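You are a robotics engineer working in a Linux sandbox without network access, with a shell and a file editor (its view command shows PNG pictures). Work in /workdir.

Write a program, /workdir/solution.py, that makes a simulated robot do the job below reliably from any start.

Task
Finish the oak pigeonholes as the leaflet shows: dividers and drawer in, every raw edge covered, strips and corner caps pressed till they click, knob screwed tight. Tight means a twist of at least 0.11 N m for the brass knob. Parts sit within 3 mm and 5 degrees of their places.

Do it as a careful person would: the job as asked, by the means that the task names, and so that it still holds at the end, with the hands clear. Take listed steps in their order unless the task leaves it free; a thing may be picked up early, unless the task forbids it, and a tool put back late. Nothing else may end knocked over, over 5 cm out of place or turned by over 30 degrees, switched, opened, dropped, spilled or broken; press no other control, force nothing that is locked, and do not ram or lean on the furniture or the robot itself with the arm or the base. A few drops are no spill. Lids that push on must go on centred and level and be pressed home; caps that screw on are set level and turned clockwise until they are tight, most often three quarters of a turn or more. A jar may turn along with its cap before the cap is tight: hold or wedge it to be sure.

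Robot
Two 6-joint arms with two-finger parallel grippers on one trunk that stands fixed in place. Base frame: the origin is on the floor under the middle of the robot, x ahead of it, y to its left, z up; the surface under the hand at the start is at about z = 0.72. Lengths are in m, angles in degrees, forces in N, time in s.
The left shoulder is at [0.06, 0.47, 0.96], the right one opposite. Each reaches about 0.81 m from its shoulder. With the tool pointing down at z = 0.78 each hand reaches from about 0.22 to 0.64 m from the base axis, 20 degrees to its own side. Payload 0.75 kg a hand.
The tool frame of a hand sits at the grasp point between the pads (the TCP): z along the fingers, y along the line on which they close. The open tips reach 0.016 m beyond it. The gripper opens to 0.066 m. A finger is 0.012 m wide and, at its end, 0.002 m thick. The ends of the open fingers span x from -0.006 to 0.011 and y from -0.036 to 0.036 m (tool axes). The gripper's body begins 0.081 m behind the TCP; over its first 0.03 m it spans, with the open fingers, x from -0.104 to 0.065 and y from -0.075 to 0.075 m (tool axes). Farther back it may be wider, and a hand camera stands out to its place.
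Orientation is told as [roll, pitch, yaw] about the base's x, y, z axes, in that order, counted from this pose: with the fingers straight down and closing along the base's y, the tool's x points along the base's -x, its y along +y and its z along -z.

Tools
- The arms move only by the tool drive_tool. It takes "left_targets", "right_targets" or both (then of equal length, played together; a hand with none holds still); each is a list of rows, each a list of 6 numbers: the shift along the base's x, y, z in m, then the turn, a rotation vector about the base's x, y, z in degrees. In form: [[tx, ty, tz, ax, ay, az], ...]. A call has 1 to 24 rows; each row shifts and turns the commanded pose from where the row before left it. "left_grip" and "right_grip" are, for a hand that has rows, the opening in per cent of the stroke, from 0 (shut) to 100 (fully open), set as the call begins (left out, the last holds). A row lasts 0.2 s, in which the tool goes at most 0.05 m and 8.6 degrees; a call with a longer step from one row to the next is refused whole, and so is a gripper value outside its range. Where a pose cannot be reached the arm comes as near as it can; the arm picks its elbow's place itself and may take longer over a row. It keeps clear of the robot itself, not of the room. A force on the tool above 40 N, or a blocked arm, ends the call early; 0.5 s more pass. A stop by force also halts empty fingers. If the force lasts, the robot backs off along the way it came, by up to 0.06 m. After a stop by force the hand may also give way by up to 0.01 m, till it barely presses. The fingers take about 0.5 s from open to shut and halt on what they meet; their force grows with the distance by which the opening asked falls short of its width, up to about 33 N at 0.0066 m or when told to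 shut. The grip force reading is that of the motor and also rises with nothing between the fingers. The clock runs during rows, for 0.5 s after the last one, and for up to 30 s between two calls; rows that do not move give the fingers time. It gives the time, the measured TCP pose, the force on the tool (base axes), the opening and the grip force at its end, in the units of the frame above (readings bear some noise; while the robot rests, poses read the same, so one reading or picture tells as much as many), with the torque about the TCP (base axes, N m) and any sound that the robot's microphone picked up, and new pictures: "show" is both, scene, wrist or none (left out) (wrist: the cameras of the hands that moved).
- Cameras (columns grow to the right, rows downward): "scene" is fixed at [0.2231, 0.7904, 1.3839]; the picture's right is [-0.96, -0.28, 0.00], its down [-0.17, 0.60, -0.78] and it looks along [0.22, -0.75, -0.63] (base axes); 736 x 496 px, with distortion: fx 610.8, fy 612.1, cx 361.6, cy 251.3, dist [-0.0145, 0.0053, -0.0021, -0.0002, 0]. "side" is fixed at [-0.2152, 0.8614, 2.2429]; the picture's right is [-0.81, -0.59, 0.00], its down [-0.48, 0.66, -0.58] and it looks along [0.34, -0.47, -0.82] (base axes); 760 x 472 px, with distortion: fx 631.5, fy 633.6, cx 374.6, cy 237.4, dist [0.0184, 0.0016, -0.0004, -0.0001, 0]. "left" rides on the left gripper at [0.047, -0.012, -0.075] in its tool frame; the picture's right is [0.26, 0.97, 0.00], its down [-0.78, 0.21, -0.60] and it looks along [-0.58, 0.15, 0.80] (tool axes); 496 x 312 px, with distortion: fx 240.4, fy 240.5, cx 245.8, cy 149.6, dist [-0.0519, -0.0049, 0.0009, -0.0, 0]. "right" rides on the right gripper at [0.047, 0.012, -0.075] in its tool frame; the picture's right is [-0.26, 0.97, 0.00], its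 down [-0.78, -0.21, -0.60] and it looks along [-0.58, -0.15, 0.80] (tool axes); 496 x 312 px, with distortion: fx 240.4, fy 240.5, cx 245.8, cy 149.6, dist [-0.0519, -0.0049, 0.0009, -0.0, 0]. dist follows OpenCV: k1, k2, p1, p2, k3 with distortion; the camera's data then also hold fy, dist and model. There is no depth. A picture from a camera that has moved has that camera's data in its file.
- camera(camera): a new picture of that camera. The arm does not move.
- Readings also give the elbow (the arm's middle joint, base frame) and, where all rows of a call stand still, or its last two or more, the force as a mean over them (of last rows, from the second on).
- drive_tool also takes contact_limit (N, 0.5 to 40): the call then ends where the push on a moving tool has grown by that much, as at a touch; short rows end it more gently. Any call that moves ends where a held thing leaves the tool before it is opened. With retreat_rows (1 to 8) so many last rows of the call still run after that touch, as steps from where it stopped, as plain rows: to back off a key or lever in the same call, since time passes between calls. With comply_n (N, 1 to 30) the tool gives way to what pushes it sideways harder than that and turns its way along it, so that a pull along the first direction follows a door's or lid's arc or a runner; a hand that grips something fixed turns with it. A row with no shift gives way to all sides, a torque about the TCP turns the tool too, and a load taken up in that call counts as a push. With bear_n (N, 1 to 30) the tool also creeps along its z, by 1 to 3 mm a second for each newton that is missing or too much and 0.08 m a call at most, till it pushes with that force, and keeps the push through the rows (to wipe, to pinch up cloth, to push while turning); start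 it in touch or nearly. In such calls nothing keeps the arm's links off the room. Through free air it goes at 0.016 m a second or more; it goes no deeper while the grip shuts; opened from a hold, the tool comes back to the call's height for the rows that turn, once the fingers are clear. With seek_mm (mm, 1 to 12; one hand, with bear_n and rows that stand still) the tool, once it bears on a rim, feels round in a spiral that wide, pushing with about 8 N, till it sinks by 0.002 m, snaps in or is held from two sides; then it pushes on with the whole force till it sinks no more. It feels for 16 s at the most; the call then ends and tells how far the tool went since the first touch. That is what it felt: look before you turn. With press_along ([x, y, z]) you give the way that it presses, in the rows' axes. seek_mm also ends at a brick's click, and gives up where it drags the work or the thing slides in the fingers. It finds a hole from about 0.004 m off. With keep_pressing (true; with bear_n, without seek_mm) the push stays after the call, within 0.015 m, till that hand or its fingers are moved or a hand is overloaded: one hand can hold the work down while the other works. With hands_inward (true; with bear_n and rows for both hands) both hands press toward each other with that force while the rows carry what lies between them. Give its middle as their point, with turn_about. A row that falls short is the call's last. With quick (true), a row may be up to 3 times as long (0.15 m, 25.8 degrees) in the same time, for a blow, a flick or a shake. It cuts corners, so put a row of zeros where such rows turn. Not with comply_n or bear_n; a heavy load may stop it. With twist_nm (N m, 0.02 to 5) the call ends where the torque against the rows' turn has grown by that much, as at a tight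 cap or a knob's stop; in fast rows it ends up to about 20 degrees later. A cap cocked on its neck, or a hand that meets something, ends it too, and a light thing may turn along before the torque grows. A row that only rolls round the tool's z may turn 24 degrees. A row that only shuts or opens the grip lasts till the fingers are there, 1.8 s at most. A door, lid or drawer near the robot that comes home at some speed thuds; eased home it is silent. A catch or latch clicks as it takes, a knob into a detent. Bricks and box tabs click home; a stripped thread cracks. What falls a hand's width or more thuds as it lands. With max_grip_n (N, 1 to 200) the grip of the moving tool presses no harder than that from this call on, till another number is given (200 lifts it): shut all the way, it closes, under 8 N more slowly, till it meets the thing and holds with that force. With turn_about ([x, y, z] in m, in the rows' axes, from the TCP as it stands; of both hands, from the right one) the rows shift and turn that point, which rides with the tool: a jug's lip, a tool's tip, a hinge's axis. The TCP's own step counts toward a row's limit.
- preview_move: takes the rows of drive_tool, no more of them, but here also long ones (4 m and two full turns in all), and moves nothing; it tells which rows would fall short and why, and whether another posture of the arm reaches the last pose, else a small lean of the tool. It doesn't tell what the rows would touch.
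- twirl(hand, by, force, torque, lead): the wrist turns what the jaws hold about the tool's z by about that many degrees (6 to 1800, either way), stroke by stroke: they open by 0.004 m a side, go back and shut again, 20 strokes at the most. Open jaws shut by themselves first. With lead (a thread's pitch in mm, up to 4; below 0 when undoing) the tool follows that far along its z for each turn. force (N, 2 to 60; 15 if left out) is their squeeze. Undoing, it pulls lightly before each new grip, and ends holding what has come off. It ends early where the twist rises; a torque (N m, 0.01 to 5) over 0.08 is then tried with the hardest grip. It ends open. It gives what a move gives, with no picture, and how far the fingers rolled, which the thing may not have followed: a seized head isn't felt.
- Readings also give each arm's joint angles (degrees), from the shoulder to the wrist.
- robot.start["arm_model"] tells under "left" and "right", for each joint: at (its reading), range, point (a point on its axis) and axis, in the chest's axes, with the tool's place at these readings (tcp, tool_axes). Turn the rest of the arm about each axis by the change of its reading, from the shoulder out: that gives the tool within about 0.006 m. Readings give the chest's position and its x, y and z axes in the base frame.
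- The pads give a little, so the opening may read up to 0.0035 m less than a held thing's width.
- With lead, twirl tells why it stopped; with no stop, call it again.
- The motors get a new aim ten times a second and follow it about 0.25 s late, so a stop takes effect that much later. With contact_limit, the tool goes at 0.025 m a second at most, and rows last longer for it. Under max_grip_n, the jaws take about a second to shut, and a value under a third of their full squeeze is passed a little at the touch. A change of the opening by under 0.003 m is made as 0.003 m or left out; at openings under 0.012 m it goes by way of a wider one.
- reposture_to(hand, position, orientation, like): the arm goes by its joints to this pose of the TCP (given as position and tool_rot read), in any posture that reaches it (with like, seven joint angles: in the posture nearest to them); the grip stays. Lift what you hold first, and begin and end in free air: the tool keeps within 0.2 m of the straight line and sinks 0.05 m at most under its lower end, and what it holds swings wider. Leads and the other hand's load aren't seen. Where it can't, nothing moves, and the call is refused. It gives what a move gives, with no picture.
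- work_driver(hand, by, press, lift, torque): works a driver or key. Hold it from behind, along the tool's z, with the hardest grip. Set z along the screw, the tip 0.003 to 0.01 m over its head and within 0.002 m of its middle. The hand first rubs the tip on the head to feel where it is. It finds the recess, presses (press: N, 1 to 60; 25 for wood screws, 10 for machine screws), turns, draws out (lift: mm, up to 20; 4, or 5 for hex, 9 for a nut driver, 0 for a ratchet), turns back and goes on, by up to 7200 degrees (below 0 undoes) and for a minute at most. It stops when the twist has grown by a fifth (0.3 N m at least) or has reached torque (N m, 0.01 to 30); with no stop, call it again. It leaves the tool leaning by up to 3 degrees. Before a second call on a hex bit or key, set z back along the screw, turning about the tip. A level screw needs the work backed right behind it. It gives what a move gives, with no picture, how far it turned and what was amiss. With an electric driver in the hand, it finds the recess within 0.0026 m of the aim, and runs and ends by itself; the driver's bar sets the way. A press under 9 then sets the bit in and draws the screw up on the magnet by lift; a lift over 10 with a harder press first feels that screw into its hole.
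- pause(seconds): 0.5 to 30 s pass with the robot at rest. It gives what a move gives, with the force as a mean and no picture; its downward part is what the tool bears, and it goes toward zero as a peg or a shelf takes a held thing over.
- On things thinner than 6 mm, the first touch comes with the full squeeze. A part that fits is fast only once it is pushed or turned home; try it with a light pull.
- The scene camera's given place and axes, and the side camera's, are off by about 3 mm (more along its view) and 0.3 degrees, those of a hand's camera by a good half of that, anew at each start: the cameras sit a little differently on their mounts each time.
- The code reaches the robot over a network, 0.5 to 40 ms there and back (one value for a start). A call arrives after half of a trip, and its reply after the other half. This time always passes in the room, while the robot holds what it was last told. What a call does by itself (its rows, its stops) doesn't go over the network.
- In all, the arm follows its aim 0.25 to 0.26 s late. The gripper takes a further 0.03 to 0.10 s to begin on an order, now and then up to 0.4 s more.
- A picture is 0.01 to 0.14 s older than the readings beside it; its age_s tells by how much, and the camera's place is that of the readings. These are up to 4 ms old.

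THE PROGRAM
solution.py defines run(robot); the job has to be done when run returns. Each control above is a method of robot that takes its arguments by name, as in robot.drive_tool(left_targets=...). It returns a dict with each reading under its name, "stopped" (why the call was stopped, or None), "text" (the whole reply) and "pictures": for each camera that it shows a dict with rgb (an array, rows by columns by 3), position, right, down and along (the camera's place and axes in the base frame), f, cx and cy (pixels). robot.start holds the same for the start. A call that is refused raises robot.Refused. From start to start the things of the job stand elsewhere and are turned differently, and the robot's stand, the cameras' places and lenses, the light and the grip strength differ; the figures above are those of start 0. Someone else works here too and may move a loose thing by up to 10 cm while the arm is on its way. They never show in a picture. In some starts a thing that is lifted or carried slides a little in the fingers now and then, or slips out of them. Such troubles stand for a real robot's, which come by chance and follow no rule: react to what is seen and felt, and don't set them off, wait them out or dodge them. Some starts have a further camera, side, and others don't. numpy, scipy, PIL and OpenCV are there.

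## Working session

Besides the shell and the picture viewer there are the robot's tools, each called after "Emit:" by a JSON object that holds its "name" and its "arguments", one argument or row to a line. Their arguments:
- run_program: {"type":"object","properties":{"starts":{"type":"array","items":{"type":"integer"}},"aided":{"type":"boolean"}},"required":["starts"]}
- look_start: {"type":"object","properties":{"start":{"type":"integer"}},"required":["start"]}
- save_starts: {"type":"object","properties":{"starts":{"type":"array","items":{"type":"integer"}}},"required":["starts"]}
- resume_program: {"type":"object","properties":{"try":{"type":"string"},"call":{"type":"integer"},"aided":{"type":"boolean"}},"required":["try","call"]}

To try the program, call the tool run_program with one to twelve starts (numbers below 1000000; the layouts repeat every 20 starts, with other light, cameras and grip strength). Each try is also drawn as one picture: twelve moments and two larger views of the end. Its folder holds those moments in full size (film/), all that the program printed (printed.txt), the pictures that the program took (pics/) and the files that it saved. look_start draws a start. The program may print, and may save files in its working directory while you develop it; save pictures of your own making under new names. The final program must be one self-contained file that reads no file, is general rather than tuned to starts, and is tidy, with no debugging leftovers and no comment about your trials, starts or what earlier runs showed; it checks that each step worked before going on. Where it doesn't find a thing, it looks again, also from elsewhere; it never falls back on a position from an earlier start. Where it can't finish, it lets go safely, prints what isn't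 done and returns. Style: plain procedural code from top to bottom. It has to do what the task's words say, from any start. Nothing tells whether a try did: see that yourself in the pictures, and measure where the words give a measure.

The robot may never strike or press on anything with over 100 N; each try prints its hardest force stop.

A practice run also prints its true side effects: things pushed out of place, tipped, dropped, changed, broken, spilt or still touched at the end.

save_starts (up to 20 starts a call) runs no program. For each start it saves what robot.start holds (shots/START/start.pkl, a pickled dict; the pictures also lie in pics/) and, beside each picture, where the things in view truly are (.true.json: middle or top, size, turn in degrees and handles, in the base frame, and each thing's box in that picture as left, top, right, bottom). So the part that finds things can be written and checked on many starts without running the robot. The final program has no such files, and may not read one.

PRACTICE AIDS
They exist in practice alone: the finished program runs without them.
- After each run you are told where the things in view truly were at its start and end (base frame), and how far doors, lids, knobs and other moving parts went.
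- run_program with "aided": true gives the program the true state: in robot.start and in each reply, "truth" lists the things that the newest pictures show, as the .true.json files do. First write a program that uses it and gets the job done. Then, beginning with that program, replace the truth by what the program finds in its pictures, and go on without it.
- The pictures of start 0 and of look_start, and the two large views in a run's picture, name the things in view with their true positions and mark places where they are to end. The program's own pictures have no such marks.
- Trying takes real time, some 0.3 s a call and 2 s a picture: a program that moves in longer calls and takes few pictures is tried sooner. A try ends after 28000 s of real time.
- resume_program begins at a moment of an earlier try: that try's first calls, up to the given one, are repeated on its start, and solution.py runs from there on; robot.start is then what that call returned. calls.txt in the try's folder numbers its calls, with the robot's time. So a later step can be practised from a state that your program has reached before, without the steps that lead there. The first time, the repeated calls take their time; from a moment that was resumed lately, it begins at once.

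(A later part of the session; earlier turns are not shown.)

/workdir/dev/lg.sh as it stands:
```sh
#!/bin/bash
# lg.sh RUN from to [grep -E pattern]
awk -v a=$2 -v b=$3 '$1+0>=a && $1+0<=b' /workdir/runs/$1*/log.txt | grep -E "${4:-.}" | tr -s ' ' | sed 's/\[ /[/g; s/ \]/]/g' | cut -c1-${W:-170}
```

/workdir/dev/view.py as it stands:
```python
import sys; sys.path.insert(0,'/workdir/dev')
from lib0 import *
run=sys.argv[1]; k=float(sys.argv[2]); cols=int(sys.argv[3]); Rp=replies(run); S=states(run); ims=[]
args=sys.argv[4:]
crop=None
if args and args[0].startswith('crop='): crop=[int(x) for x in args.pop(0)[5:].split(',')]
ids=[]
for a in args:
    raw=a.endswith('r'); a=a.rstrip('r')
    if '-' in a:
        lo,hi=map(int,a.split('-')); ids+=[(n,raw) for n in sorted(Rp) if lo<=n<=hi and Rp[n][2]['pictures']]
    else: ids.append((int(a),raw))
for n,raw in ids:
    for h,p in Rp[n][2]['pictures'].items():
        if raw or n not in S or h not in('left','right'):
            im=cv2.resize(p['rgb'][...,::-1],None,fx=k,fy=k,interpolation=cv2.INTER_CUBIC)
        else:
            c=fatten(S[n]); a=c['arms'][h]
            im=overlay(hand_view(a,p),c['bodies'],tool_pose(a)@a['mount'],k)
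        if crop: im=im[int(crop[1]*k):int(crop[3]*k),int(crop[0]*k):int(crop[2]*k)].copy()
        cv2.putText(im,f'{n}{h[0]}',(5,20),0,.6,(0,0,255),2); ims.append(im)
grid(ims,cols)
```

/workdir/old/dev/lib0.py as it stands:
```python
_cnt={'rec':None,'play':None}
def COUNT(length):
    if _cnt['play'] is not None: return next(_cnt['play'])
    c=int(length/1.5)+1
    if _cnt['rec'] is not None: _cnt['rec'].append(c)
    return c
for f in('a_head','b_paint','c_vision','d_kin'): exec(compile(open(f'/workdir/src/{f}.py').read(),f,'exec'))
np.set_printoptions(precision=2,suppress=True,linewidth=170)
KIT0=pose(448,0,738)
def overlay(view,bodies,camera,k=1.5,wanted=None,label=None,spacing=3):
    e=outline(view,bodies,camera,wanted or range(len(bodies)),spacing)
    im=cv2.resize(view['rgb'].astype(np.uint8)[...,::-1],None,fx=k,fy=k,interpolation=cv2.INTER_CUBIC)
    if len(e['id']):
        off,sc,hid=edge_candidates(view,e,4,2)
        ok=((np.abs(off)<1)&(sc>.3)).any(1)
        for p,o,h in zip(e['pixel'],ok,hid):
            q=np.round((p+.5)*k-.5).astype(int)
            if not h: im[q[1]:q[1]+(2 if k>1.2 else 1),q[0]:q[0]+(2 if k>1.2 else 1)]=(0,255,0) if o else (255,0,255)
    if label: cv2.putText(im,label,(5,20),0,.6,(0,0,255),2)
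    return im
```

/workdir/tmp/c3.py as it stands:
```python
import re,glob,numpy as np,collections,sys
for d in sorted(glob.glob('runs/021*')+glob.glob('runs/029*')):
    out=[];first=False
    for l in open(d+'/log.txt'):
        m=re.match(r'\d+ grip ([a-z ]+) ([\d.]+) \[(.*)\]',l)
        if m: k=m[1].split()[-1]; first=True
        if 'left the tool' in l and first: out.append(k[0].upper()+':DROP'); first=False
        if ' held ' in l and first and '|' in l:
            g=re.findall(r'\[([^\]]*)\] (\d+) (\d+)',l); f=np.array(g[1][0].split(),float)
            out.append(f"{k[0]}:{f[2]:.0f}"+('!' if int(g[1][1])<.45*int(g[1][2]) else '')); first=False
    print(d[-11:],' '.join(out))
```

Emit:
{"name": "run_program", "arguments": {
  "starts": [42,43,44,45,46,47,48,49]
}}

```text
start 42: the program ran to its end; ended at 1315 s after 779 calls; force stops 0; side effects: none; picture: runs/034_start42/film.png
truly, at the start (base frame, m): upright divider middle [0.503, 0.375, 0.768], turned -90.0 degrees; upright divider middle [0.503, 0.325, 0.768], turned -90.0 degrees; short divider middle [0.558, 0.275, 0.768], turned 0.0 degrees; short divider middle [0.448, 0.275, 0.768], turned 0.0 degrees; short divider middle [0.558, 0.225, 0.768], turned 0.0 degrees; little drawer middle [0.443, 0.21, 0.784], turned 0.0 degrees; corner cap middle [0.338, 0.375, 0.739], turned -90.0 degrees; corner cap middle [0.338, 0.333, 0.739], turned -90.0 degrees; corner cap middle [0.338, 0.291, 0.739], turned -90.0 degrees; corner cap middle [0.338, 0.249, 0.739], turned -90.0 degrees; long edge strip middle [0.448, -0.22, 0.747], turned 0.0 degrees; medium edge strip middle [0.398, -0.298, 0.747], turned -90.0 degrees; medium edge strip middle [0.398, -0.376, 0.747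], turned -90.0 degrees; long edge strip middle [0.448, -0.259, 0.747], turned 0.0 degrees; medium edge strip middle [0.398, -0.337, 0.747], turned -90.0 degrees; medium edge strip middle [0.398, -0.415, 0.747], turned -90.0 degrees
truly, at the end (base frame, m): upright divider middle [0.453, 0.032, 0.786], turned -90.0 degrees; upright divider middle [0.453, -0.064, 0.786], turned 90.0 degrees; short divider middle [0.421, -0.015, 0.786], turned -90.0 degrees; short divider middle [0.485, 0.079, 0.786], turned 90.0 degrees; short divider middle [0.485, -0.111, 0.786], turned -90.0 degrees; little drawer middle [0.386, -0.015, 0.79], turned -90.0 degrees; corner cap middle [0.554, -0.158, 0.829], turned 91.0 degrees; corner cap middle [0.35, -0.158, 0.829], turned -90.0 degrees; corner cap middle [0.555, 0.127, 0.829], turned 0.0 degrees; corner cap middle [0.351, 0.127, 0.829], turned 180.0 degrees; long edge strip middle [0.351, -0.015, 0.829], turned 90.0 degrees; medium edge strip middle [0.453, 0.127, 0.829], turned -90.0 degrees; medium edge strip middle [0.453, -0.064, 0.829], turned -90.0 degrees; long edge strip middle [0.555, -0.016, 0.829], turned 90.0 degrees; medium edge strip middle [0.453, 0.032, 0.829], turned -90.0 degrees; medium edge strip middle [0.452, -0.158, 0.829], turned -90.0 degrees
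Stopped: the knob is not on the drawer. Not done: tightening the knob.

start 43: the program ran to its end; ended at 1507 s after 862 calls; force stops 0; side effects: none; picture: runs/034_start43/film.png
truly, at the start (base frame, m): upright divider middle [0.503, 0.375, 0.768], turned -90.0 degrees; upright divider middle [0.503, 0.325, 0.768], turned -90.0 degrees; short divider middle [0.558, 0.275, 0.768], turned 0.0 degrees; short divider middle [0.448, 0.275, 0.768], turned 0.0 degrees; short divider middle [0.558, 0.225, 0.768], turned 0.0 degrees; little drawer middle [0.443, 0.21, 0.784], turned 0.0 degrees; corner cap middle [0.338, 0.375, 0.739], turned -90.0 degrees; corner cap middle [0.338, 0.333, 0.739], turned -90.0 degrees; corner cap middle [0.338, 0.291, 0.739], turned -90.0 degrees; corner cap middle [0.338, 0.249, 0.739], turned -90.0 degrees; long edge strip middle [0.448, -0.22, 0.747], turned 0.0 degrees; medium edge strip middle [0.398, -0.298, 0.747], turned -90.0 degrees; medium edge strip middle [0.398, -0.376, 0.747], turned -90.0 degrees; long edge strip middle [0.448, -0.259, 0.747], turned 0.0 degrees; medium edge strip middle [0.398, -0.337, 0.747], turned -90.0 degrees; medium edge strip middle [0.398, -0.415, 0.747], turned -90.0 degrees
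truly, at the end (base frame, m): upright divider middle [0.454, 0.033, 0.786], turned -90.0 degrees; upright divider middle [0.454, -0.062, 0.786], turned 90.0 degrees; short divider middle [0.423, -0.015, 0.786], turned -90.0 degrees; short divider middle [0.486, 0.081, 0.786], turned -90.0 degrees; short divider middle [0.485, -0.11, 0.786], turned -90.0 degrees; little drawer middle [0.388, -0.014, 0.79], turned -92.0 degrees; corner cap middle [0.556, -0.157, 0.829], turned 90.0 degrees; corner cap middle [0.352, -0.157, 0.829], turned -90.0 degrees; corner cap middle [0.556, 0.128, 0.829], turned -89.0 degrees; corner cap middle [0.352, 0.128, 0.829], turned -180.0 degrees; long edge strip middle [0.352, -0.014, 0.829], turned 90.0 degrees; medium edge strip middle [0.454, 0.128, 0.829], turned -90.0 degrees; medium edge strip middle [0.454, -0.062, 0.829], turned -90.0 degrees; long edge strip middle [0.556, -0.014, 0.829], turned 90.0 degrees; medium edge strip middle [0.454, 0.033, 0.829], turned -90.0 degrees; medium edge strip middle [0.454, -0.157, 0.829], turned -90.0 degrees
The pigeonholes are finished.

start 44: the program ran to its end; ended at 1484 s after 843 calls; force stops 0; side effects: none; picture: runs/034_start44/film.png
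truly, at the start (base frame, m): upright divider middle [0.503, 0.375, 0.768], turned -90.0 degrees; upright divider middle [0.503, 0.325, 0.768], turned -90.0 degrees; short divider middle [0.558, 0.275, 0.768], turned 0.0 degrees; short divider middle [0.448, 0.275, 0.768], turned 0.0 degrees; short divider middle [0.558, 0.225, 0.768], turned 0.0 degrees; little drawer middle [0.443, 0.21, 0.784], turned 0.0 degrees; corner cap middle [0.338, 0.375, 0.739], turned -90.0 degrees; corner cap middle [0.338, 0.333, 0.739], turned -90.0 degrees; corner cap middle [0.338, 0.291, 0.739], turned -90.0 degrees; corner cap middle [0.338, 0.249, 0.739], turned -90.0 degrees; long edge strip middle [0.448, -0.22, 0.747], turned 0.0 degrees; medium edge strip middle [0.398, -0.298, 0.747], turned -90.0 degrees; medium edge strip middle [0.398, -0.376, 0.747], turned -90.0 degrees; long edge strip middle [0.448, -0.259, 0.747], turned 0.0 degrees; medium edge strip middle [0.398, -0.337, 0.747], turned -90.0 degrees; medium edge strip middle [0.398, -0.415, 0.747], turned -90.0 degrees
truly, at the end (base frame, m): upright divider middle [0.453, 0.034, 0.786], turned -90.0 degrees; upright divider middle [0.452, -0.062, 0.786], turned 90.0 degrees; short divider middle [0.421, -0.014, 0.786], turned -90.0 degrees; short divider middle [0.484, 0.081, 0.786], turned -90.0 degrees; short divider middle [0.484, -0.11, 0.786], turned -90.0 degrees; little drawer middle [0.387, -0.015, 0.79], turned -92.0 degrees; corner cap middle [0.554, -0.157, 0.829], turned 92.0 degrees; corner cap middle [0.35, -0.157, 0.829], turned -90.0 degrees; corner cap middle [0.554, 0.128, 0.829], turned -90.0 degrees; corner cap middle [0.35, 0.128, 0.829], turned 179.0 degrees; long edge strip middle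 [0.35, -0.014, 0.829], turned 90.0 degrees; medium edge strip middle [0.452, 0.128, 0.829], turned -90.0 degrees; medium edge strip middle [0.452, -0.062, 0.829], turned -90.0 degrees; long edge strip middle [0.554, -0.015, 0.829], turned 90.0 degrees; medium edge strip middle [0.453, 0.034, 0.829], turned -90.0 degrees; medium edge strip middle [0.452, -0.157, 0.829], turned -90.0 degrees
The pigeonholes are finished.

start 45: the program ran to its end; ended at 1079 s after 662 calls; force stops 0; side effects: none; picture: runs/034_start45/film.png
truly, at the start (base frame, m): upright divider middle [0.503, 0.375, 0.768], turned -90.0 degrees; upright divider middle [0.503, 0.325, 0.768], turned -90.0 degrees; short divider middle [0.558, 0.275, 0.768], turned 0.0 degrees; short divider middle [0.448, 0.275, 0.768], turned 0.0 degrees; short divider middle [0.558, 0.225, 0.768], turned 0.0 degrees; little drawer middle [0.443, 0.21, 0.784], turned 0.0 degrees; corner cap middle [0.338, 0.375, 0.739], turned -90.0 degrees; corner cap middle [0.338, 0.333, 0.739], turned -90.0 degrees; corner cap middle [0.338, 0.291, 0.739], turned -90.0 degrees; corner cap middle [0.338, 0.249, 0.739], turned -90.0 degrees; long edge strip middle [0.448, -0.22, 0.747], turned 0.0 degrees; medium edge strip middle [0.398, -0.298, 0.747], turned -90.0 degrees; medium edge strip middle [0.398, -0.376, 0.747], turned -90.0 degrees; long edge strip middle [0.448, -0.259, 0.747], turned 0.0 degrees; medium edge strip middle [0.398, -0.337, 0.747], turned -90.0 degrees; medium edge strip middle [0.398, -0.415, 0.747], turned -90.0 degrees
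truly, at the end (base frame, m): upright divider middle [0.453, 0.033, 0.786], turned -90.0 degrees; upright divider middle [0.454, -0.063, 0.786], turned 90.0 degrees; short divider middle [0.422, -0.015, 0.786], turned -90.0 degrees; short divider middle [0.485, 0.081, 0.786], turned -90.0 degrees; short divider middle [0.486, -0.11, 0.786], turned -90.0 degrees; little drawer middle [0.443, 0.21, 0.784], turned 0.0 degrees; corner cap middle [0.556, -0.157, 0.829], turned 90.0 degrees; corner cap middle [0.352, -0.158, 0.829], turned -90.0 degrees; corner cap middle [0.555, 0.128, 0.829], turned 0.0 degrees; corner cap middle [0.351, 0.127, 0.829], turned 180.0 degrees; long edge strip middle [0.352, -0.015, 0.829], turned 90.0 degrees; medium edge strip middle [0.453, 0.128, 0.829], turned -90.0 degrees; medium edge strip middle [0.454, -0.063, 0.829], turned -90.0 degrees; long edge strip middle [0.556, -0.015, 0.829], turned 90.0 degrees; medium edge strip middle [0.453, 0.033, 0.829], turned -90.0 degrees; medium edge strip middle [0.454, -0.157, 0.829], turned -90.0 degrees
Stopped: no hand can take the left divider strip to its place. Not done: left divider strip, middle divider strip, right divider strip, drawer, knob, tightening the knob.

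start 46: the program ran to its end; ended at 808 s after 497 calls; force stops 0; side effects: none; picture: runs/034_start46/film.png
truly, at the start (base frame, m): upright divider middle [0.503, 0.375, 0.768], turned -90.0 degrees; upright divider middle [0.503, 0.325, 0.768], turned -90.0 degrees; short divider middle [0.558, 0.275, 0.768], turned 0.0 degrees; short divider middle [0.448, 0.275, 0.768], turned 0.0 degrees; short divider middle [0.558, 0.225, 0.768], turned 0.0 degrees; little drawer middle [0.443, 0.21, 0.784], turned 0.0 degrees; corner cap middle [0.338, 0.375, 0.739], turned -90.0 degrees; corner cap middle [0.338, 0.333, 0.739], turned -90.0 degrees; corner cap middle [0.338, 0.291, 0.739], turned -90.0 degrees; corner cap middle [0.338, 0.249, 0.739], turned -90.0 degrees; long edge strip middle [0.448, -0.22, 0.747], turned 0.0 degrees; medium edge strip middle [0.398, -0.298, 0.747], turned -90.0 degrees; medium edge strip middle [0.398, -0.376, 0.747], turned -90.0 degrees; long edge strip middle [0.448, -0.259, 0.747], turned 0.0 degrees; medium edge strip middle [0.398, -0.337, 0.747], turned -90.0 degrees; medium edge strip middle [0.398, -0.415, 0.747], turned -90.0 degrees
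truly, at the end (base frame, m): upright divider middle [0.453, 0.034, 0.786], turned -90.0 degrees; upright divider middle [0.453, -0.062, 0.786], turned 90.0 degrees; short divider middle [0.421, -0.014, 0.786], turned -90.0 degrees; short divider middle [0.485, 0.081, 0.786], turned -90.0 degrees; short divider middle [0.485, -0.109, 0.786], turned -90.0 degrees; little drawer middle [0.443, 0.211, 0.784], turned 1.0 degrees; corner cap middle [0.555, -0.157, 0.829], turned 90.0 degrees; corner cap middle [0.351, -0.157, 0.829], turned -90.0 degrees; corner cap middle [0.555, 0.128, 0.829], turned -90.0 degrees; corner cap middle [0.351, 0.128, 0.829], turned -180.0 degrees; long edge strip middle [0.351, -0.014, 0.829], turned 90.0 degrees; medium edge strip middle [0.42, 0.158, 0.745], turned 89.0 degrees; medium edge strip middle [0.398, -0.376, 0.747], turned -90.0 degrees; long edge strip middle [0.555, -0.014, 0.829], turned 90.0 degrees; medium edge strip middle [0.398, -0.337, 0.747], turned -90.0 degrees; medium edge strip middle [0.398, -0.415, 0.747], turned -90.0 degrees
the left wall strip slipped out of the right hand
Stopped: no hand can take the left wall strip to its place. Not done: left wall strip, left upright strip, right upright strip, right wall strip, left divider strip, middle divider strip, right divider strip, drawer, knob, tightening the knob.

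start 47: the program ran to its end; ended at 1375 s after 802 calls; force stops 0; side effects: none; picture: runs/034_start47/film.png
truly, at the start (base frame, m): upright divider middle [0.503, 0.375, 0.768], turned -90.0 degrees; upright divider middle [0.503, 0.325, 0.768], turned -90.0 degrees; short divider middle [0.558, 0.275, 0.768], turned 0.0 degrees; short divider middle [0.448, 0.275, 0.768], turned 0.0 degrees; short divider middle [0.558, 0.225, 0.768], turned 0.0 degrees; little drawer middle [0.443, 0.21, 0.784], turned 0.0 degrees; corner cap middle [0.338, 0.375, 0.739], turned -90.0 degrees; corner cap middle [0.338, 0.333, 0.739], turned -90.0 degrees; corner cap middle [0.338, 0.291, 0.739], turned -90.0 degrees; corner cap middle [0.338, 0.249, 0.739], turned -90.0 degrees; long edge strip middle [0.448, -0.22, 0.747], turned 0.0 degrees; medium edge strip middle [0.398, -0.298, 0.747], turned -90.0 degrees; medium edge strip middle [0.398, -0.376, 0.747], turned -90.0 degrees; long edge strip middle [0.448, -0.259, 0.747], turned 0.0 degrees; medium edge strip middle [0.398, -0.337, 0.747], turned -90.0 degrees; medium edge strip middle [0.398, -0.415, 0.747], turned -90.0 degrees
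truly, at the end (base frame, m): upright divider middle [0.453, 0.034, 0.786], turned -90.0 degrees; upright divider middle [0.453, -0.062, 0.786], turned 90.0 degrees; short divider middle [0.421, -0.014, 0.786], turned -90.0 degrees; short divider middle [0.484, 0.081, 0.786], turned -90.0 degrees; short divider middle [0.484, -0.109, 0.786], turned -90.0 degrees; little drawer middle [0.387, -0.013, 0.79], turned -92.0 degrees; corner cap middle [0.554, -0.157, 0.829], turned 89.0 degrees; corner cap middle [0.35, -0.157, 0.829], turned -90.0 degrees; corner cap middle [0.554, 0.128, 0.829], turned -90.0 degrees; corner cap middle [0.35, 0.128, 0.829], turned -180.0 degrees; long edge strip middle [0.35, -0.014, 0.829], turned 90.0 degrees; medium edge strip middle [0.452, 0.128, 0.829], turned -90.0 degrees; medium edge strip middle [0.453, -0.062, 0.829], turned -90.0 degrees; long edge strip middle [0.554, -0.014, 0.829], turned 90.0 degrees; medium edge strip middle [0.453, 0.034, 0.829], turned -90.0 degrees; medium edge strip middle [0.452, -0.157, 0.829], turned -90.0 degrees
The pigeonholes are finished.

start 48: the program ran to its end; ended at 1373 s after 806 calls; force stops 0; side effects: none; picture: runs/034_start48/film.png
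truly, at the start (base frame, m): upright divider middle [0.503, 0.375, 0.768], turned -90.0 degrees; upright divider middle [0.503, 0.325, 0.768], turned -90.0 degrees; short divider middle [0.558, 0.275, 0.768], turned 0.0 degrees; short divider middle [0.448, 0.275, 0.768], turned 0.0 degrees; short divider middle [0.558, 0.225, 0.768], turned 0.0 degrees; little drawer middle [0.443, 0.21, 0.784], turned 0.0 degrees; corner cap middle [0.338, 0.375, 0.739], turned -90.0 degrees; corner cap middle [0.338, 0.333, 0.739], turned -90.0 degrees; corner cap middle [0.338, 0.291, 0.739], turned -90.0 degrees; corner cap middle [0.338, 0.249, 0.739], turned -90.0 degrees; long edge strip middle [0.448, -0.22, 0.747], turned 0.0 degrees; medium edge strip middle [0.398, -0.298, 0.747], turned -90.0 degrees; medium edge strip middle [0.398, -0.376, 0.747], turned -90.0 degrees; long edge strip middle [0.448, -0.259, 0.747], turned 0.0 degrees; medium edge strip middle [0.398, -0.337, 0.747], turned -90.0 degrees; medium edge strip middle [0.398, -0.415, 0.747], turned -90.0 degrees
truly, at the end (base frame, m): upright divider middle [0.453, 0.034, 0.786], turned -90.0 degrees; upright divider middle [0.453, -0.062, 0.786], turned 90.0 degrees; short divider middle [0.422, -0.014, 0.786], turned -90.0 degrees; short divider middle [0.484, 0.081, 0.786], turned 90.0 degrees; short divider middle [0.485, -0.109, 0.786], turned -90.0 degrees; little drawer middle [0.387, -0.014, 0.79], turned -92.0 degrees; corner cap middle [0.555, -0.157, 0.829], turned 90.0 degrees; corner cap middle [0.351, -0.157, 0.829], turned -90.0 degrees; corner cap middle [0.555, 0.128, 0.829], turned -90.0 degrees; long edge strip middle [0.351, -0.014, 0.829], turned 90.0 degrees; medium edge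 strip middle [0.453, 0.128, 0.829], turned -90.0 degrees; medium edge strip middle [0.453, -0.062, 0.829], turned -90.0 degrees; long edge strip middle [0.555, -0.014, 0.829], turned 90.0 degrees; medium edge strip middle [0.453, 0.034, 0.829], turned -90.0 degrees; medium edge strip middle [0.453, -0.157, 0.829], turned -90.0 degrees; short edge strip middle [0.484, 0.081, 0.829], turned 90.0 degrees
The pigeonholes are finished.

start 49: the program ran to its end; ended at 1204 s after 740 calls; force stops 0; side effects: none; picture: runs/034_start49/film.png
truly, at the start (base frame, m): upright divider middle [0.503, 0.375, 0.768], turned -90.0 degrees; upright divider middle [0.503, 0.325, 0.768], turned -90.0 degrees; short divider middle [0.558, 0.275, 0.768], turned 0.0 degrees; short divider middle [0.448, 0.275, 0.768], turned 0.0 degrees; short divider middle [0.558, 0.225, 0.768], turned 0.0 degrees; little drawer middle [0.443, 0.21, 0.784], turned 0.0 degrees; corner cap middle [0.338, 0.375, 0.739], turned -90.0 degrees; corner cap middle [0.338, 0.333, 0.739], turned -90.0 degrees; corner cap middle [0.338, 0.291, 0.739], turned -90.0 degrees; corner cap middle [0.338, 0.249, 0.739], turned -90.0 degrees; long edge strip middle [0.448, -0.22, 0.747], turned 0.0 degrees; medium edge strip middle [0.398, -0.298, 0.747], turned -90.0 degrees; medium edge strip middle [0.398, -0.376, 0.747], turned -90.0 degrees; long edge strip middle [0.448, -0.259, 0.747], turned 0.0 degrees; medium edge strip middle [0.398, -0.337, 0.747], turned -90.0 degrees; medium edge strip middle [0.398, -0.415, 0.747], turned -90.0 degrees
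truly, at the end (base frame, m): upright divider middle [0.452, 0.034, 0.786], turned -90.0 degrees; upright divider middle [0.453, -0.061, 0.786], turned 90.0 degrees; short divider middle [0.421, -0.014, 0.786], turned -90.0 degrees; short divider middle [0.485, 0.081, 0.786], turned 90.0 degrees; short divider middle [0.484, -0.109, 0.786], turned -90.0 degrees; little drawer middle [0.387, -0.013, 0.79], turned -90.0 degrees; corner cap middle [0.555, -0.157, 0.829], turned 90.0 degrees; corner cap middle [0.351, -0.157, 0.829], turned -91.0 degrees; corner cap middle [0.555, 0.128, 0.829], turned -90.0 degrees; corner cap middle [0.351, 0.128, 0.829], turned -180.0 degrees; long edge strip middle [0.351, -0.014, 0.829], turned 90.0 degrees; medium edge strip middle [0.453, 0.128, 0.829], turned -90.0 degrees; medium edge strip middle [0.453, -0.061, 0.829], turned -90.0 degrees; long edge strip middle [0.555, -0.014, 0.829], turned 90.0 degrees; medium edge strip middle [0.452, 0.034, 0.829], turned -90.0 degrees; medium edge strip middle [0.453, -0.157, 0.829], turned -90.0 degrees
the knob slipped out of the left hand
Stopped: the knob is nowhere to be seen. Not done: knob, tightening the knob.
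```

```bash
cd /workdir; echo 42; W=150 dev/lg.sh 034_start42 745 790 'PLAN|grip|level|entered|guide|held|knob|\*\*\*|see'; echo 45; W=150 dev/lg.sh 034_start45 615 662 'PLAN|grip|level|rocked|pressed|SLID|\*\*\*|see|search|CHECK' | head -40
```

```text
42
745 knob turned 175.62 23.5 [-2.05 -0.86 -1.25 -0.28 -0.35 -175.89] [-0.01, -0.03, 0.06] None 
749 knob gripped 175.62 23.0 [-0.2 0.29 3.03 0.03 -0.32 -0.67] [0.11, -0.02, -0.05]
750 knob turned 175.12 23.0 [-1.26 1.38 2.92 0.39 0.65 -175.9] [0.06, 0.02, 0.05] None 
756 knob gripped 350.73 23.2 [0.16 -0.98 -0.52 -0.31 0.08 0.08] [0.04, -0.06, 0.07]
757 knob turned 175.77 23.2 [-1.42 0.88 5.62 -0.21 -0.25 -175.62] [0.02, -0.07, 0.06] None 
762 knob gripped 526.5 23.5 [-0.39 1.2 0.51 0.08 -0.16 0.17] [-0.04, -0.03, -0.04]
763 knob turned 174.95 23.5 [2.2 -0.87 0.38 -0.44 0.13 -175.43] [0.07, -0.12, 0.09] None 
768 knob gripped 701.45 24.1 [-0.48 -0.14 1.08 0.02 0.02 -0.04] [0.02, -0.02, -0.05]
769 knob turned 175.16 24.1 [-1.14 0.33 4.37 -0.24 0.15 -175.22] [0.01, -0.08, 0.07] None 
775 *** drive_tool ['heard: thud']
775 knob gripped 876.61 0.0 [-0.81 -3.25 -3.23 -0.7 0.58 0.02] [-0.04, -0.06, -0.05]
45
621 rocked left divider strip 1.7 [1.39 -1.7 -0.41] 6.55
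625 pressed left divider strip 20 [0.03 0.13 -1.01] 8.97
652 == CHECK staged left divider strip clock 1059.2 real 2805 cpu 72
652 PLAN left divider strip ('left', 6.4, 180, 10, 0, 0, [551, 552]) True
654 see left divider strip [-0. -0.02 -0. -0. 0. 0.] 0 6
654 see drawer [0. 0. 0. 0. 0. 0.] 0 0
656 see left divider strip [-0.22 -0. -0.01 -0.01 0. 0.25] 2 28
658 search left divider strip [-10.7 -28.95 14. 0. 0. 89.41] 0 0
658 search left divider strip [-10.7 -28.95 14. -0. -0. -90.59] 0 0
658 search left divider strip [-5.8 -28.95 14. 0. 0. 89.41] 0 0
658 search left divider strip [-5.8 -28.95 14. -0. -0. -90.59] 0 0
658 search left divider strip [-10.7 -15.65 14. 0. 0. 89.41] 0 0
658 search left divider strip [-10.7 -15.65 14. -0. -0. -90.59] 0 0
658 search left divider strip [-1.61 95.2 14.02 0.01 0. 96.2] 21 31
658 search left divider strip [-1.58 95.2 14.02 -0. 0.01 -83.86] 24 35
658 search left divider strip [-5.8 -15.65 14. 0. 0. 89.41] 0 0
658 search left divider strip [-5.8 -15.65 14. -0. -0. -90.59] 0 0
658 == CHECK failed clock 1070.6 real 2825 cpu 76
```

```bash
cd /workdir; echo 46; W=150 dev/lg.sh 034_start46 455 500 'PLAN|grip|level|rocked|pressed|held|\*\*\*|see|CHECK|guide'; echo 49; W=150 dev/lg.sh 034_start49 712 740 'PLAN|grip|level|rocked|pressed|held|\*\*\*|see|CHECK|guide'; sed -i "s/glob.glob('runs\/021\*')+glob.glob('runs\/029\*')/glob.glob('runs\/'+sys.argv[1]+'*')/" tmp/c3.py; python3 tmp/c3.py 034
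```

```text
46
477 == CHECK staged left wall strip clock 777.0 real 2004 cpu 51
477 PLAN left wall strip ('left', 6.4, 0, 0, 0, 0, [531, 532]) True
479 see left wall strip [-0.01 -0.2 -0.01 -0. 0.02 0.08] 35 77
479 see drawer [-0.13 1.72 0.14 0.03 -0.01 0.95] 127 132
481 see left wall strip [-0.01 -0.17 -0.02 -0.01 0.03 -0.09] 28 68
481 see drawer [-0.08 -0.1 0.18 0.02 -0.03 0.] 139 142
485 grip left wall strip 0.0 [-1.15 0.13 -1.54 -0.04 0.44 0.28]
487 PLAN left wall strip ('left', 6.4, 0, 0, 0, 0, [531, 532]) True
489 see left wall strip [-0. -0.22 -0. -0. 0.01 -0.] 36 78
489 see drawer [0.15 -0.33 0.07 0.05 0.01 0.02] 128 129
491 see left wall strip [-0. -0.26 -0.01 -0. 0.01 -0.23] 16 64
493 == CHECK failed clock 797.8 real 2045 cpu 57
49
714 == CHECK drawer clock 1159.1 real 3291 cpu 76
714 PLAN knob ('left', 9, 315, 15, 0, 0, [338, 546]) True
716 see knob [0.08 0.02 0. 0. -0. -0.] 20 20
718 see knob [0.05 -0.14 0.05 -0. -0. 0.01] 37 42
722 grip knob 23.1 [0.31 0.34 -0.54 0.03 -0.05 -0.18]
724 *** drive_tool ['stopped in row 5 (left hand): the held thing left the tool; the commanded pose is now the measured one']
724 PLAN knob ('left', 9, 315, 15, 0, 0, [338, 546]) True
726 see knob [0.01 -0.02 0. -0. -0. 0.] 0 22
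736 == CHECK failed clock 1198.3 real 3365 cpu 84
034_start42 u:0 u:-0 u:0 d:1 d:14 d:-0 d:1 c:-1 c:-1 c:1 c:0 c:-0 s:1 s:-1 s:1 s:1 s:0 s:0 s:1 s:0 s:0 s:-0 s:-1 d:-1 k:1
034_start43 u:0 u:0 u:0 d:0 d:-0 d:0 d:-0 c:0 c:-1 c:-0 c:-0 c:1 s:0 s:-0 s:1 s:-0 s:1 s:0 s:1 s:-1 s:1 s:0 s:1 d:-1 k:-1
034_start44 u:1 u:1 u:0 d:1 d:-0 d:0 d:-0 c:-1 c:-1 c:-0 c:-1 c:0 s:0 s:0 s:1 s:1 s:1 s:0 s:0 s:1 s:1 s:0 s:0 d:-0 k:-0
034_start45 u:0 u:0 u:0 d:1 d:-0 d:-1 d:-0 c:0 c:-0 c:-0 c:-0 c:-0 s:0 s:0 s:1 s:1! s:1 s:-1 s:0 s:1 s:1
034_start46 u:0 u:0 u:0 d:1 d:3 d:5 d:-1 c:2 c:-0 c:-1 c:1 c:2 s:0 s:-0 S:DROP s:-6! s:1!
034_start47 u:0 u:0 u:1 d:4 d:-0 d:-0 d:-0 d:19 c:0 c:-0 c:-0 c:-0 c:1 s:0 s:-0 s:3 s:0! s:1 s:2 s:1 s:1 s:1 s:1 s:1 d:0 k:-0
034_start48 u:0 u:0 u:0 d:1 d:-1 d:0 d:0 c:-1 c:-0 c:-0 c:0 c:0 s:1 s:-0 s:1 s:0 s:1 s:-1 s:0 s:1 s:2 s:1 s:1 d:-1 k:-2
034_start49 u:1 u:0 u:0 d:0 d:0 d:-0 d:0 c:0 c:1 c:-0 c:-0 c:0 s:1 s:-0 s:1 s:-1 s:-2! s:1 s:-1 s:0 s:-1 s:0 s:1 d:-1 K:DROP
```

```bash
cd /workdir; W=150 dev/lg.sh 034_start42 715 746 'PLAN|grip|level|entered|guide|held|knob|\*\*\*|see'; python3 dev/view.py 034_start42 2 5 crop=150,40,350,200 722-779; cp tmp/m.png tmp/m1.png
```

```text
716 guide [0. -1. -1.2 1. 1.] [7.42 4.11 3.44 -13.42 12.41 -0.1] [0.3, -0.5, 6.1]
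717 guide [0. 0.8 -2.2 0. 1.] [8.49 3.95 3.12 -13.76 12.35 -0.3] [1.5, -3.3, 8.8]
718 guide [0. 0.2 -2.5 0. 0.] [1.41 -2.51 3.16 -0.91 -0.23 -0.5] [-4.1, 5.3, 5.3]
718 level knob -3.16 of 2.5
719 guide [0. 0. 15.] [0.06 -0.21 14.28 0.15 0.23 -0.39] [0.5, -2.4, -2.7]
721 held [0.26 -0.07 0.06 0.17 0.11 -0.01] 4 31 | far [1.42 0.04 5.12 0.04 0.19 -0.] 7 32 
723 guide [-1. 0.5 -1.2 1. 1.] [7.82 4.56 1.31 -13.4 12.45 -0.34] [1.0, -0.3, 5.8]
724 guide [-1. 0.8 -2.2 0. 1.] [8.52 4.63 0.79 -13.55 12.29 -0.28] [0.8, -2.7, 6.0]
725 guide [0. 0.2 -2.5 0. 0.] [1.29 -1.37 1.28 -0.83 -0.17 -0.23] [-2.9, 4.7, 3.7]
725 level knob -1.28 of 2.5
726 guide [0. 0. 15.] [-0.53 0.38 14.68 0.02 0.23 -0.14] [1.4, -1.7, -4.4]
728 held [-0.18 0.01 -0.04 -0.09 -0.1 0.01] 2 30 | far [-0.14 -0.03 -0.4 0.03 -0.24 -0.] 3 28 
730 guide [-3. -1. -1.2 1. 1.] [7.98 2.7 -1.41 -13.1 12.78 0.07] [2.5, -2.7, 5.0]
731 guide [-3. 0.8 -2.2 0. 1.] [9.31 3.09 -2.34 -13.16 12.44 -0.04] [0.0, -2.3, 5.7]
732 guide [0. 0.2 -2.5 0. 0.] [1.97 0.44 -2.15 -0.13 -0.03 0.08] [-4.1, 8.1, 1.5]
732 level knob 2.15 of 2.5
733 held [0.01 -0.02 -0. 0.02 0.03 -0.] 3 29 | far [0.02 0. -0.08 0. 0.07 -0.] 2 27 
733 entered knob 2.38 of 3
735 == CHECK knob clock 1212.3 real 3460 cpu 94
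744 knob gripped 0.0 23.5 [0.29 -1.12 -0.77 -0.21 -0.23 -0.16] [0.0, 0.05, 0.07]
745 knob turned 175.62 23.5 [-2.05 -0.86 -1.25 -0.28 -0.35 -175.89] [-0.01, -0.03, 0.06] None 
```

View /workdir/tmp/m1.png

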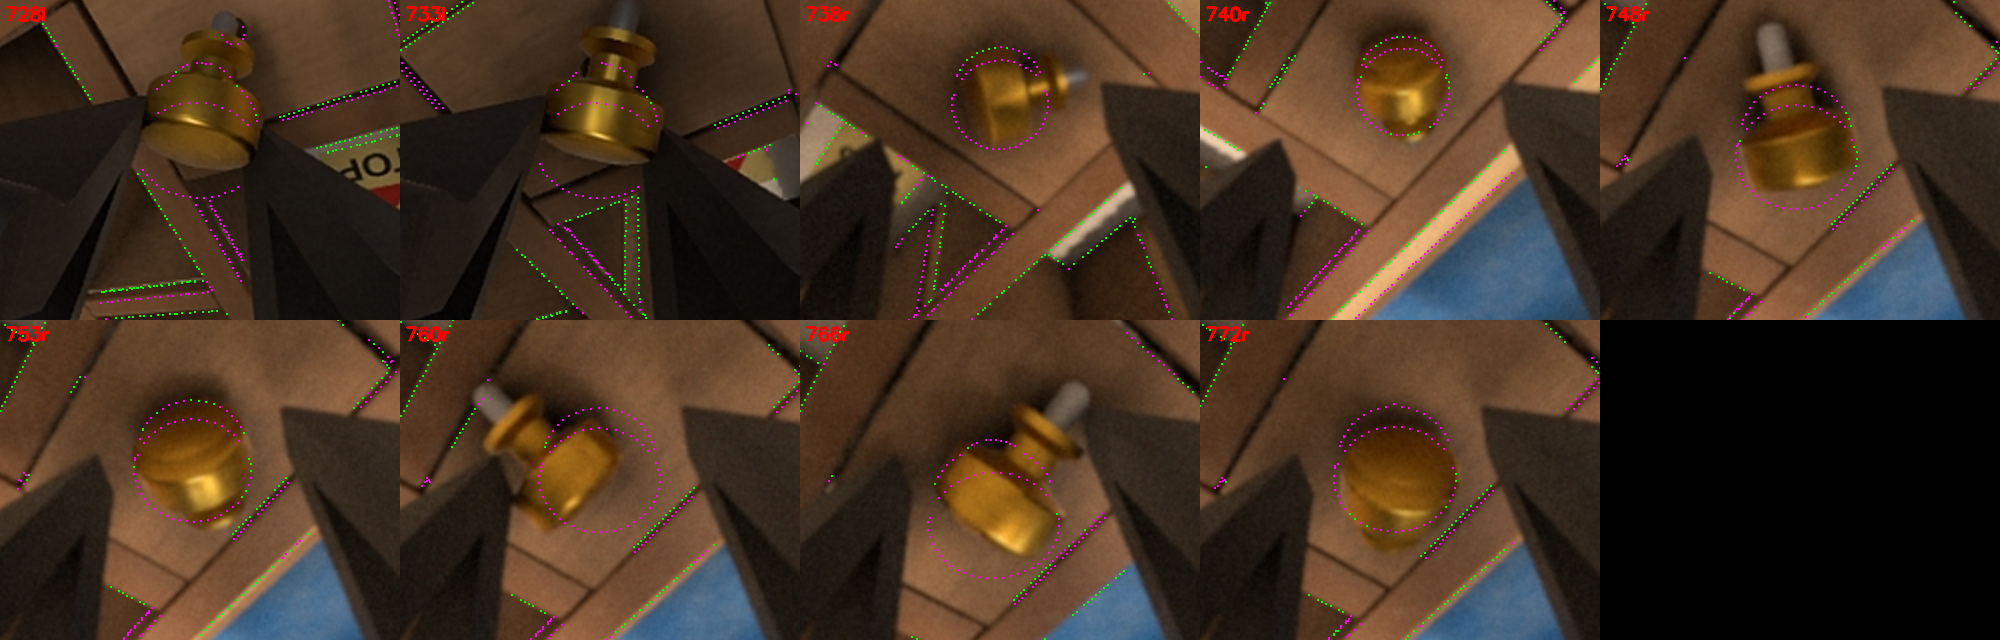

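```bash
cd /workdir; W=150 dev/lg.sh 034_start42 668 716 'PLAN|grip|level|entered|guide|held|knob|\*\*\*|hand'; python3 dev/view.py 034_start42 2.4 4 crop=160,40,350,200 688-722; cp tmp/m.png tmp/m1.png
```

```text
668 hand left [-0.47 0.01 -0.04 -0.02 0.15 0.09] 468 540 
668 held [0.84 -0.15 0.25 0.05 0.02 0.] 33 33 | far [0.77 -0.09 0.62 0.09 -0.25 -0.01] 31 33 
670 guide [0. -1. -1.2 1. 1.] [5.92 6.36 -2. -12.87 12.57 0.15] [2.3, -1.2, 6.8]
671 guide [0. 0.8 -2.2 0. 1.] [6.1 6.65 -1.99 -12.98 12.62 -0.19] [-3.0, 0.8, 6.6]
672 guide [0. 0.2 -2.5 0. 0.] [-1.24 -1.45 -1.12 -0.71 0.3 -0.09] [-3.0, 6.0, 2.9]
672 level knob 1.12 of 2.5
673 guide [0.15 1. -3.5 0. 0. 0.] [-0.7 -1.24 -1.23 -0.65 0.09 -0.15] [-0.6, -1.0, 8.2]
674 guide [0.47 1.3 -3.5 0. 0. 0.] [-0.48 -1.22 -1.22 -0.58 0.02 -0.13] [-0.9, -1.0, 7.7]
675 guide [0.8 1.5 -3.5 0. 0. 0.] [-0.27 -0.9 -1.42 -0.52 -0.05 -0.22] [0.9, -3.9, 9.2]
676 hand left [0.78 -0.55 -0.07 -0. -0.08 -0.07] 399 434 
676 held [0.74 -0.13 0.09 -0.03 0.17 -0.01] 25 31 | far [0.74 -0.12 0.18 -0.06 0.23 -0.] 26 32 
676 entered knob 1.58 of 3
677 guide [0. 0. 15.] [-1.86 0.02 11.54 0.25 0.46 -0.24] [-0.2, 0.1, -4.0]
679 hand left [-0.52 -0.36 0.39 -0.1 0.12 0.18] 380 465 
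679 held [0.32 -0.24 0.12 0.09 0.04 -0.01] 9 32 | far [1.17 0.36 2.73 0.01 -1.36 -0.01] 23 30 
681 guide [-1.2 -1.6 -1.2 1. 1.] [8.01 4.42 3.81 -13.33 12.58 0.04] [-0.2, 2.1, 9.9]
682 guide [-1.2 0.8 -2.2 0. 1.] [8.53 4.29 3.9 -13.48 12.42 0.11] [-5.2, 4.1, 7.2]
683 guide [0. 0.2 -2.5 0. 0.] [1.14 -3.76 4.07 -0.86 -0.34 -0.08] [1.7, -2.0, 6.7]
683 level knob -4.08 of 2.5
684 guide [0. 0. 15.] [-0.82 -0.09 14.41 0.05 0.14 -0.1] [-0.4, -0.2, -3.9]
686 hand left [-0.68 -0.05 0.27 0.05 0.16 0.12] 385 523 
686 held [0.47 -0.17 0.12 0.15 0.24 -0.01] 7 32 | far [1.5 0.31 2.8 -0.23 -1.48 0.05] 25 31 
688 guide [0.8 -0.2 -1.2 1. 1.] [7.3 5.96 3.69 -13.47 12.56 -0.02] [-0.7, 2.7, 9.2]
689 guide [0.8 0.8 -2.2 0. 1.] [7.51 5.85 3.68 -13.59 12.45 -0.25] [0.8, -0.9, 9.9]
690 guide [0. 0.2 -2.5 0. 0.] [-0.1 -1.93 4.17 -0.81 -0.17 -0.1] [-3.4, 6.7, 6.1]
690 level knob -4.17 of 2.5
691 guide [0. 0. 15.] [-1.73 -0.56 13.6 0.11 0.31 -0.12] [0.4, -1.3, -3.2]
693 hand left [-0.04 -0.31 -0.07 0.02 0.09 0.14] 395 528 
693 held [0.52 -0.13 0.12 0.25 0.29 -0.01] 6 33 | far [1.5 0.24 3.09 -0.12 -1.63 0.02] 25 30 
695 guide [-1.5 -0.2 -1.2 1. 1.] [7.99 5.45 3.8 -13.12 12.79 -0.07] [-2.3, 2.8, 8.5]
696 guide [-1.5 0.8 -2.2 0. 1.] [9.82 4.37 3.86 -13.54 12.5 -0.18] [-1.0, 0.2, 9.0]
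697 guide [0. 0.2 -2.5 0. 0.] [1.49 -2.45 4.28 -0.81 -0.17 0.06] [-2.0, 5.2, 4.1]
697 level knob -4.29 of 2.5
698 guide [0. 0. 15.] [-1.95 0.45 13.76 0.39 0.44 0.17] [0.3, -0.4, -3.7]
700 hand left [-0.17 -0.23 0.26 -0.02 0.06 0.04] 382 476 
700 held [0.51 -0.1 0.12 0.16 0.27 -0.01] 7 32 | far [1.5 0.25 4.22 -0.02 -0.4 0.02] 16 28 
702 guide [1. -2.2 -1.2 1. 1.] [3.1 5.16 3.53 -13.33 13.1 -0.19] [-3.9, 4.5, 8.0]
703 guide [1. 0.8 -2.2 0. 1.] [4.56 4.76 3.4 -13.38 12.77 -0.4] [-2.4, 1.8, 8.0]
704 guide [0. 0.2 -2.5 0. 0.] [-1.85 -3.52 4.14 -0.65 0.06 -0.62] [-3.9, 6.4, 4.7]
704 level knob -4.14 of 2.5
705 guide [0. 0. 15.] [-3.62 -0.43 14.7 0.42 0.67 -0.53] [0.4, -0.4, -3.6]
707 hand left [0.86 0.11 0.13 0.07 -0.14 0.12] 456 517 
707 held [0.43 -0.03 0.09 0.05 0.27 -0.] 3 30 | far [0.23 -0.08 1.33 0.14 0.7 -0.03] 5 31 
709 guide [-2.5 -2.5 -1.2 1. 1.] [5.65 1.85 2.9 -13.11 12.76 -0.38] [-2.4, 1.0, 6.9]
710 guide [-2.5 0.8 -2.2 0. 1.] [6.4 1.78 2.8 -13.4 12.89 -0.36] [-1.4, -2.5, 8.2]
711 guide [0. 0.2 -2.5 0. 0.] [-0.03 -4. 3.63 -0.98 -0.17 -0.15] [-3.7, 4.7, 3.0]
711 level knob -3.64 of 2.5
712 guide [0. 0. 15.] [-2.29 -0.33 14.38 0.09 0.3 -0.24] [0.2, -1.1, -3.7]
714 hand left [-0.69 0.95 0.31 0.15 0.17 -0.04] 440 527 
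714 held [0.42 -0.04 0.1 0.07 0.31 -0.01] 4 32 | far [1.48 0.2 5.21 0.02 -2.05 -0.] 17 29 
716 guide [0. -1. -1.2 1. 1.] [7.42 4.11 3.44 -13.42 12.41 -0.1] [0.3, -0.5, 6.1]
```

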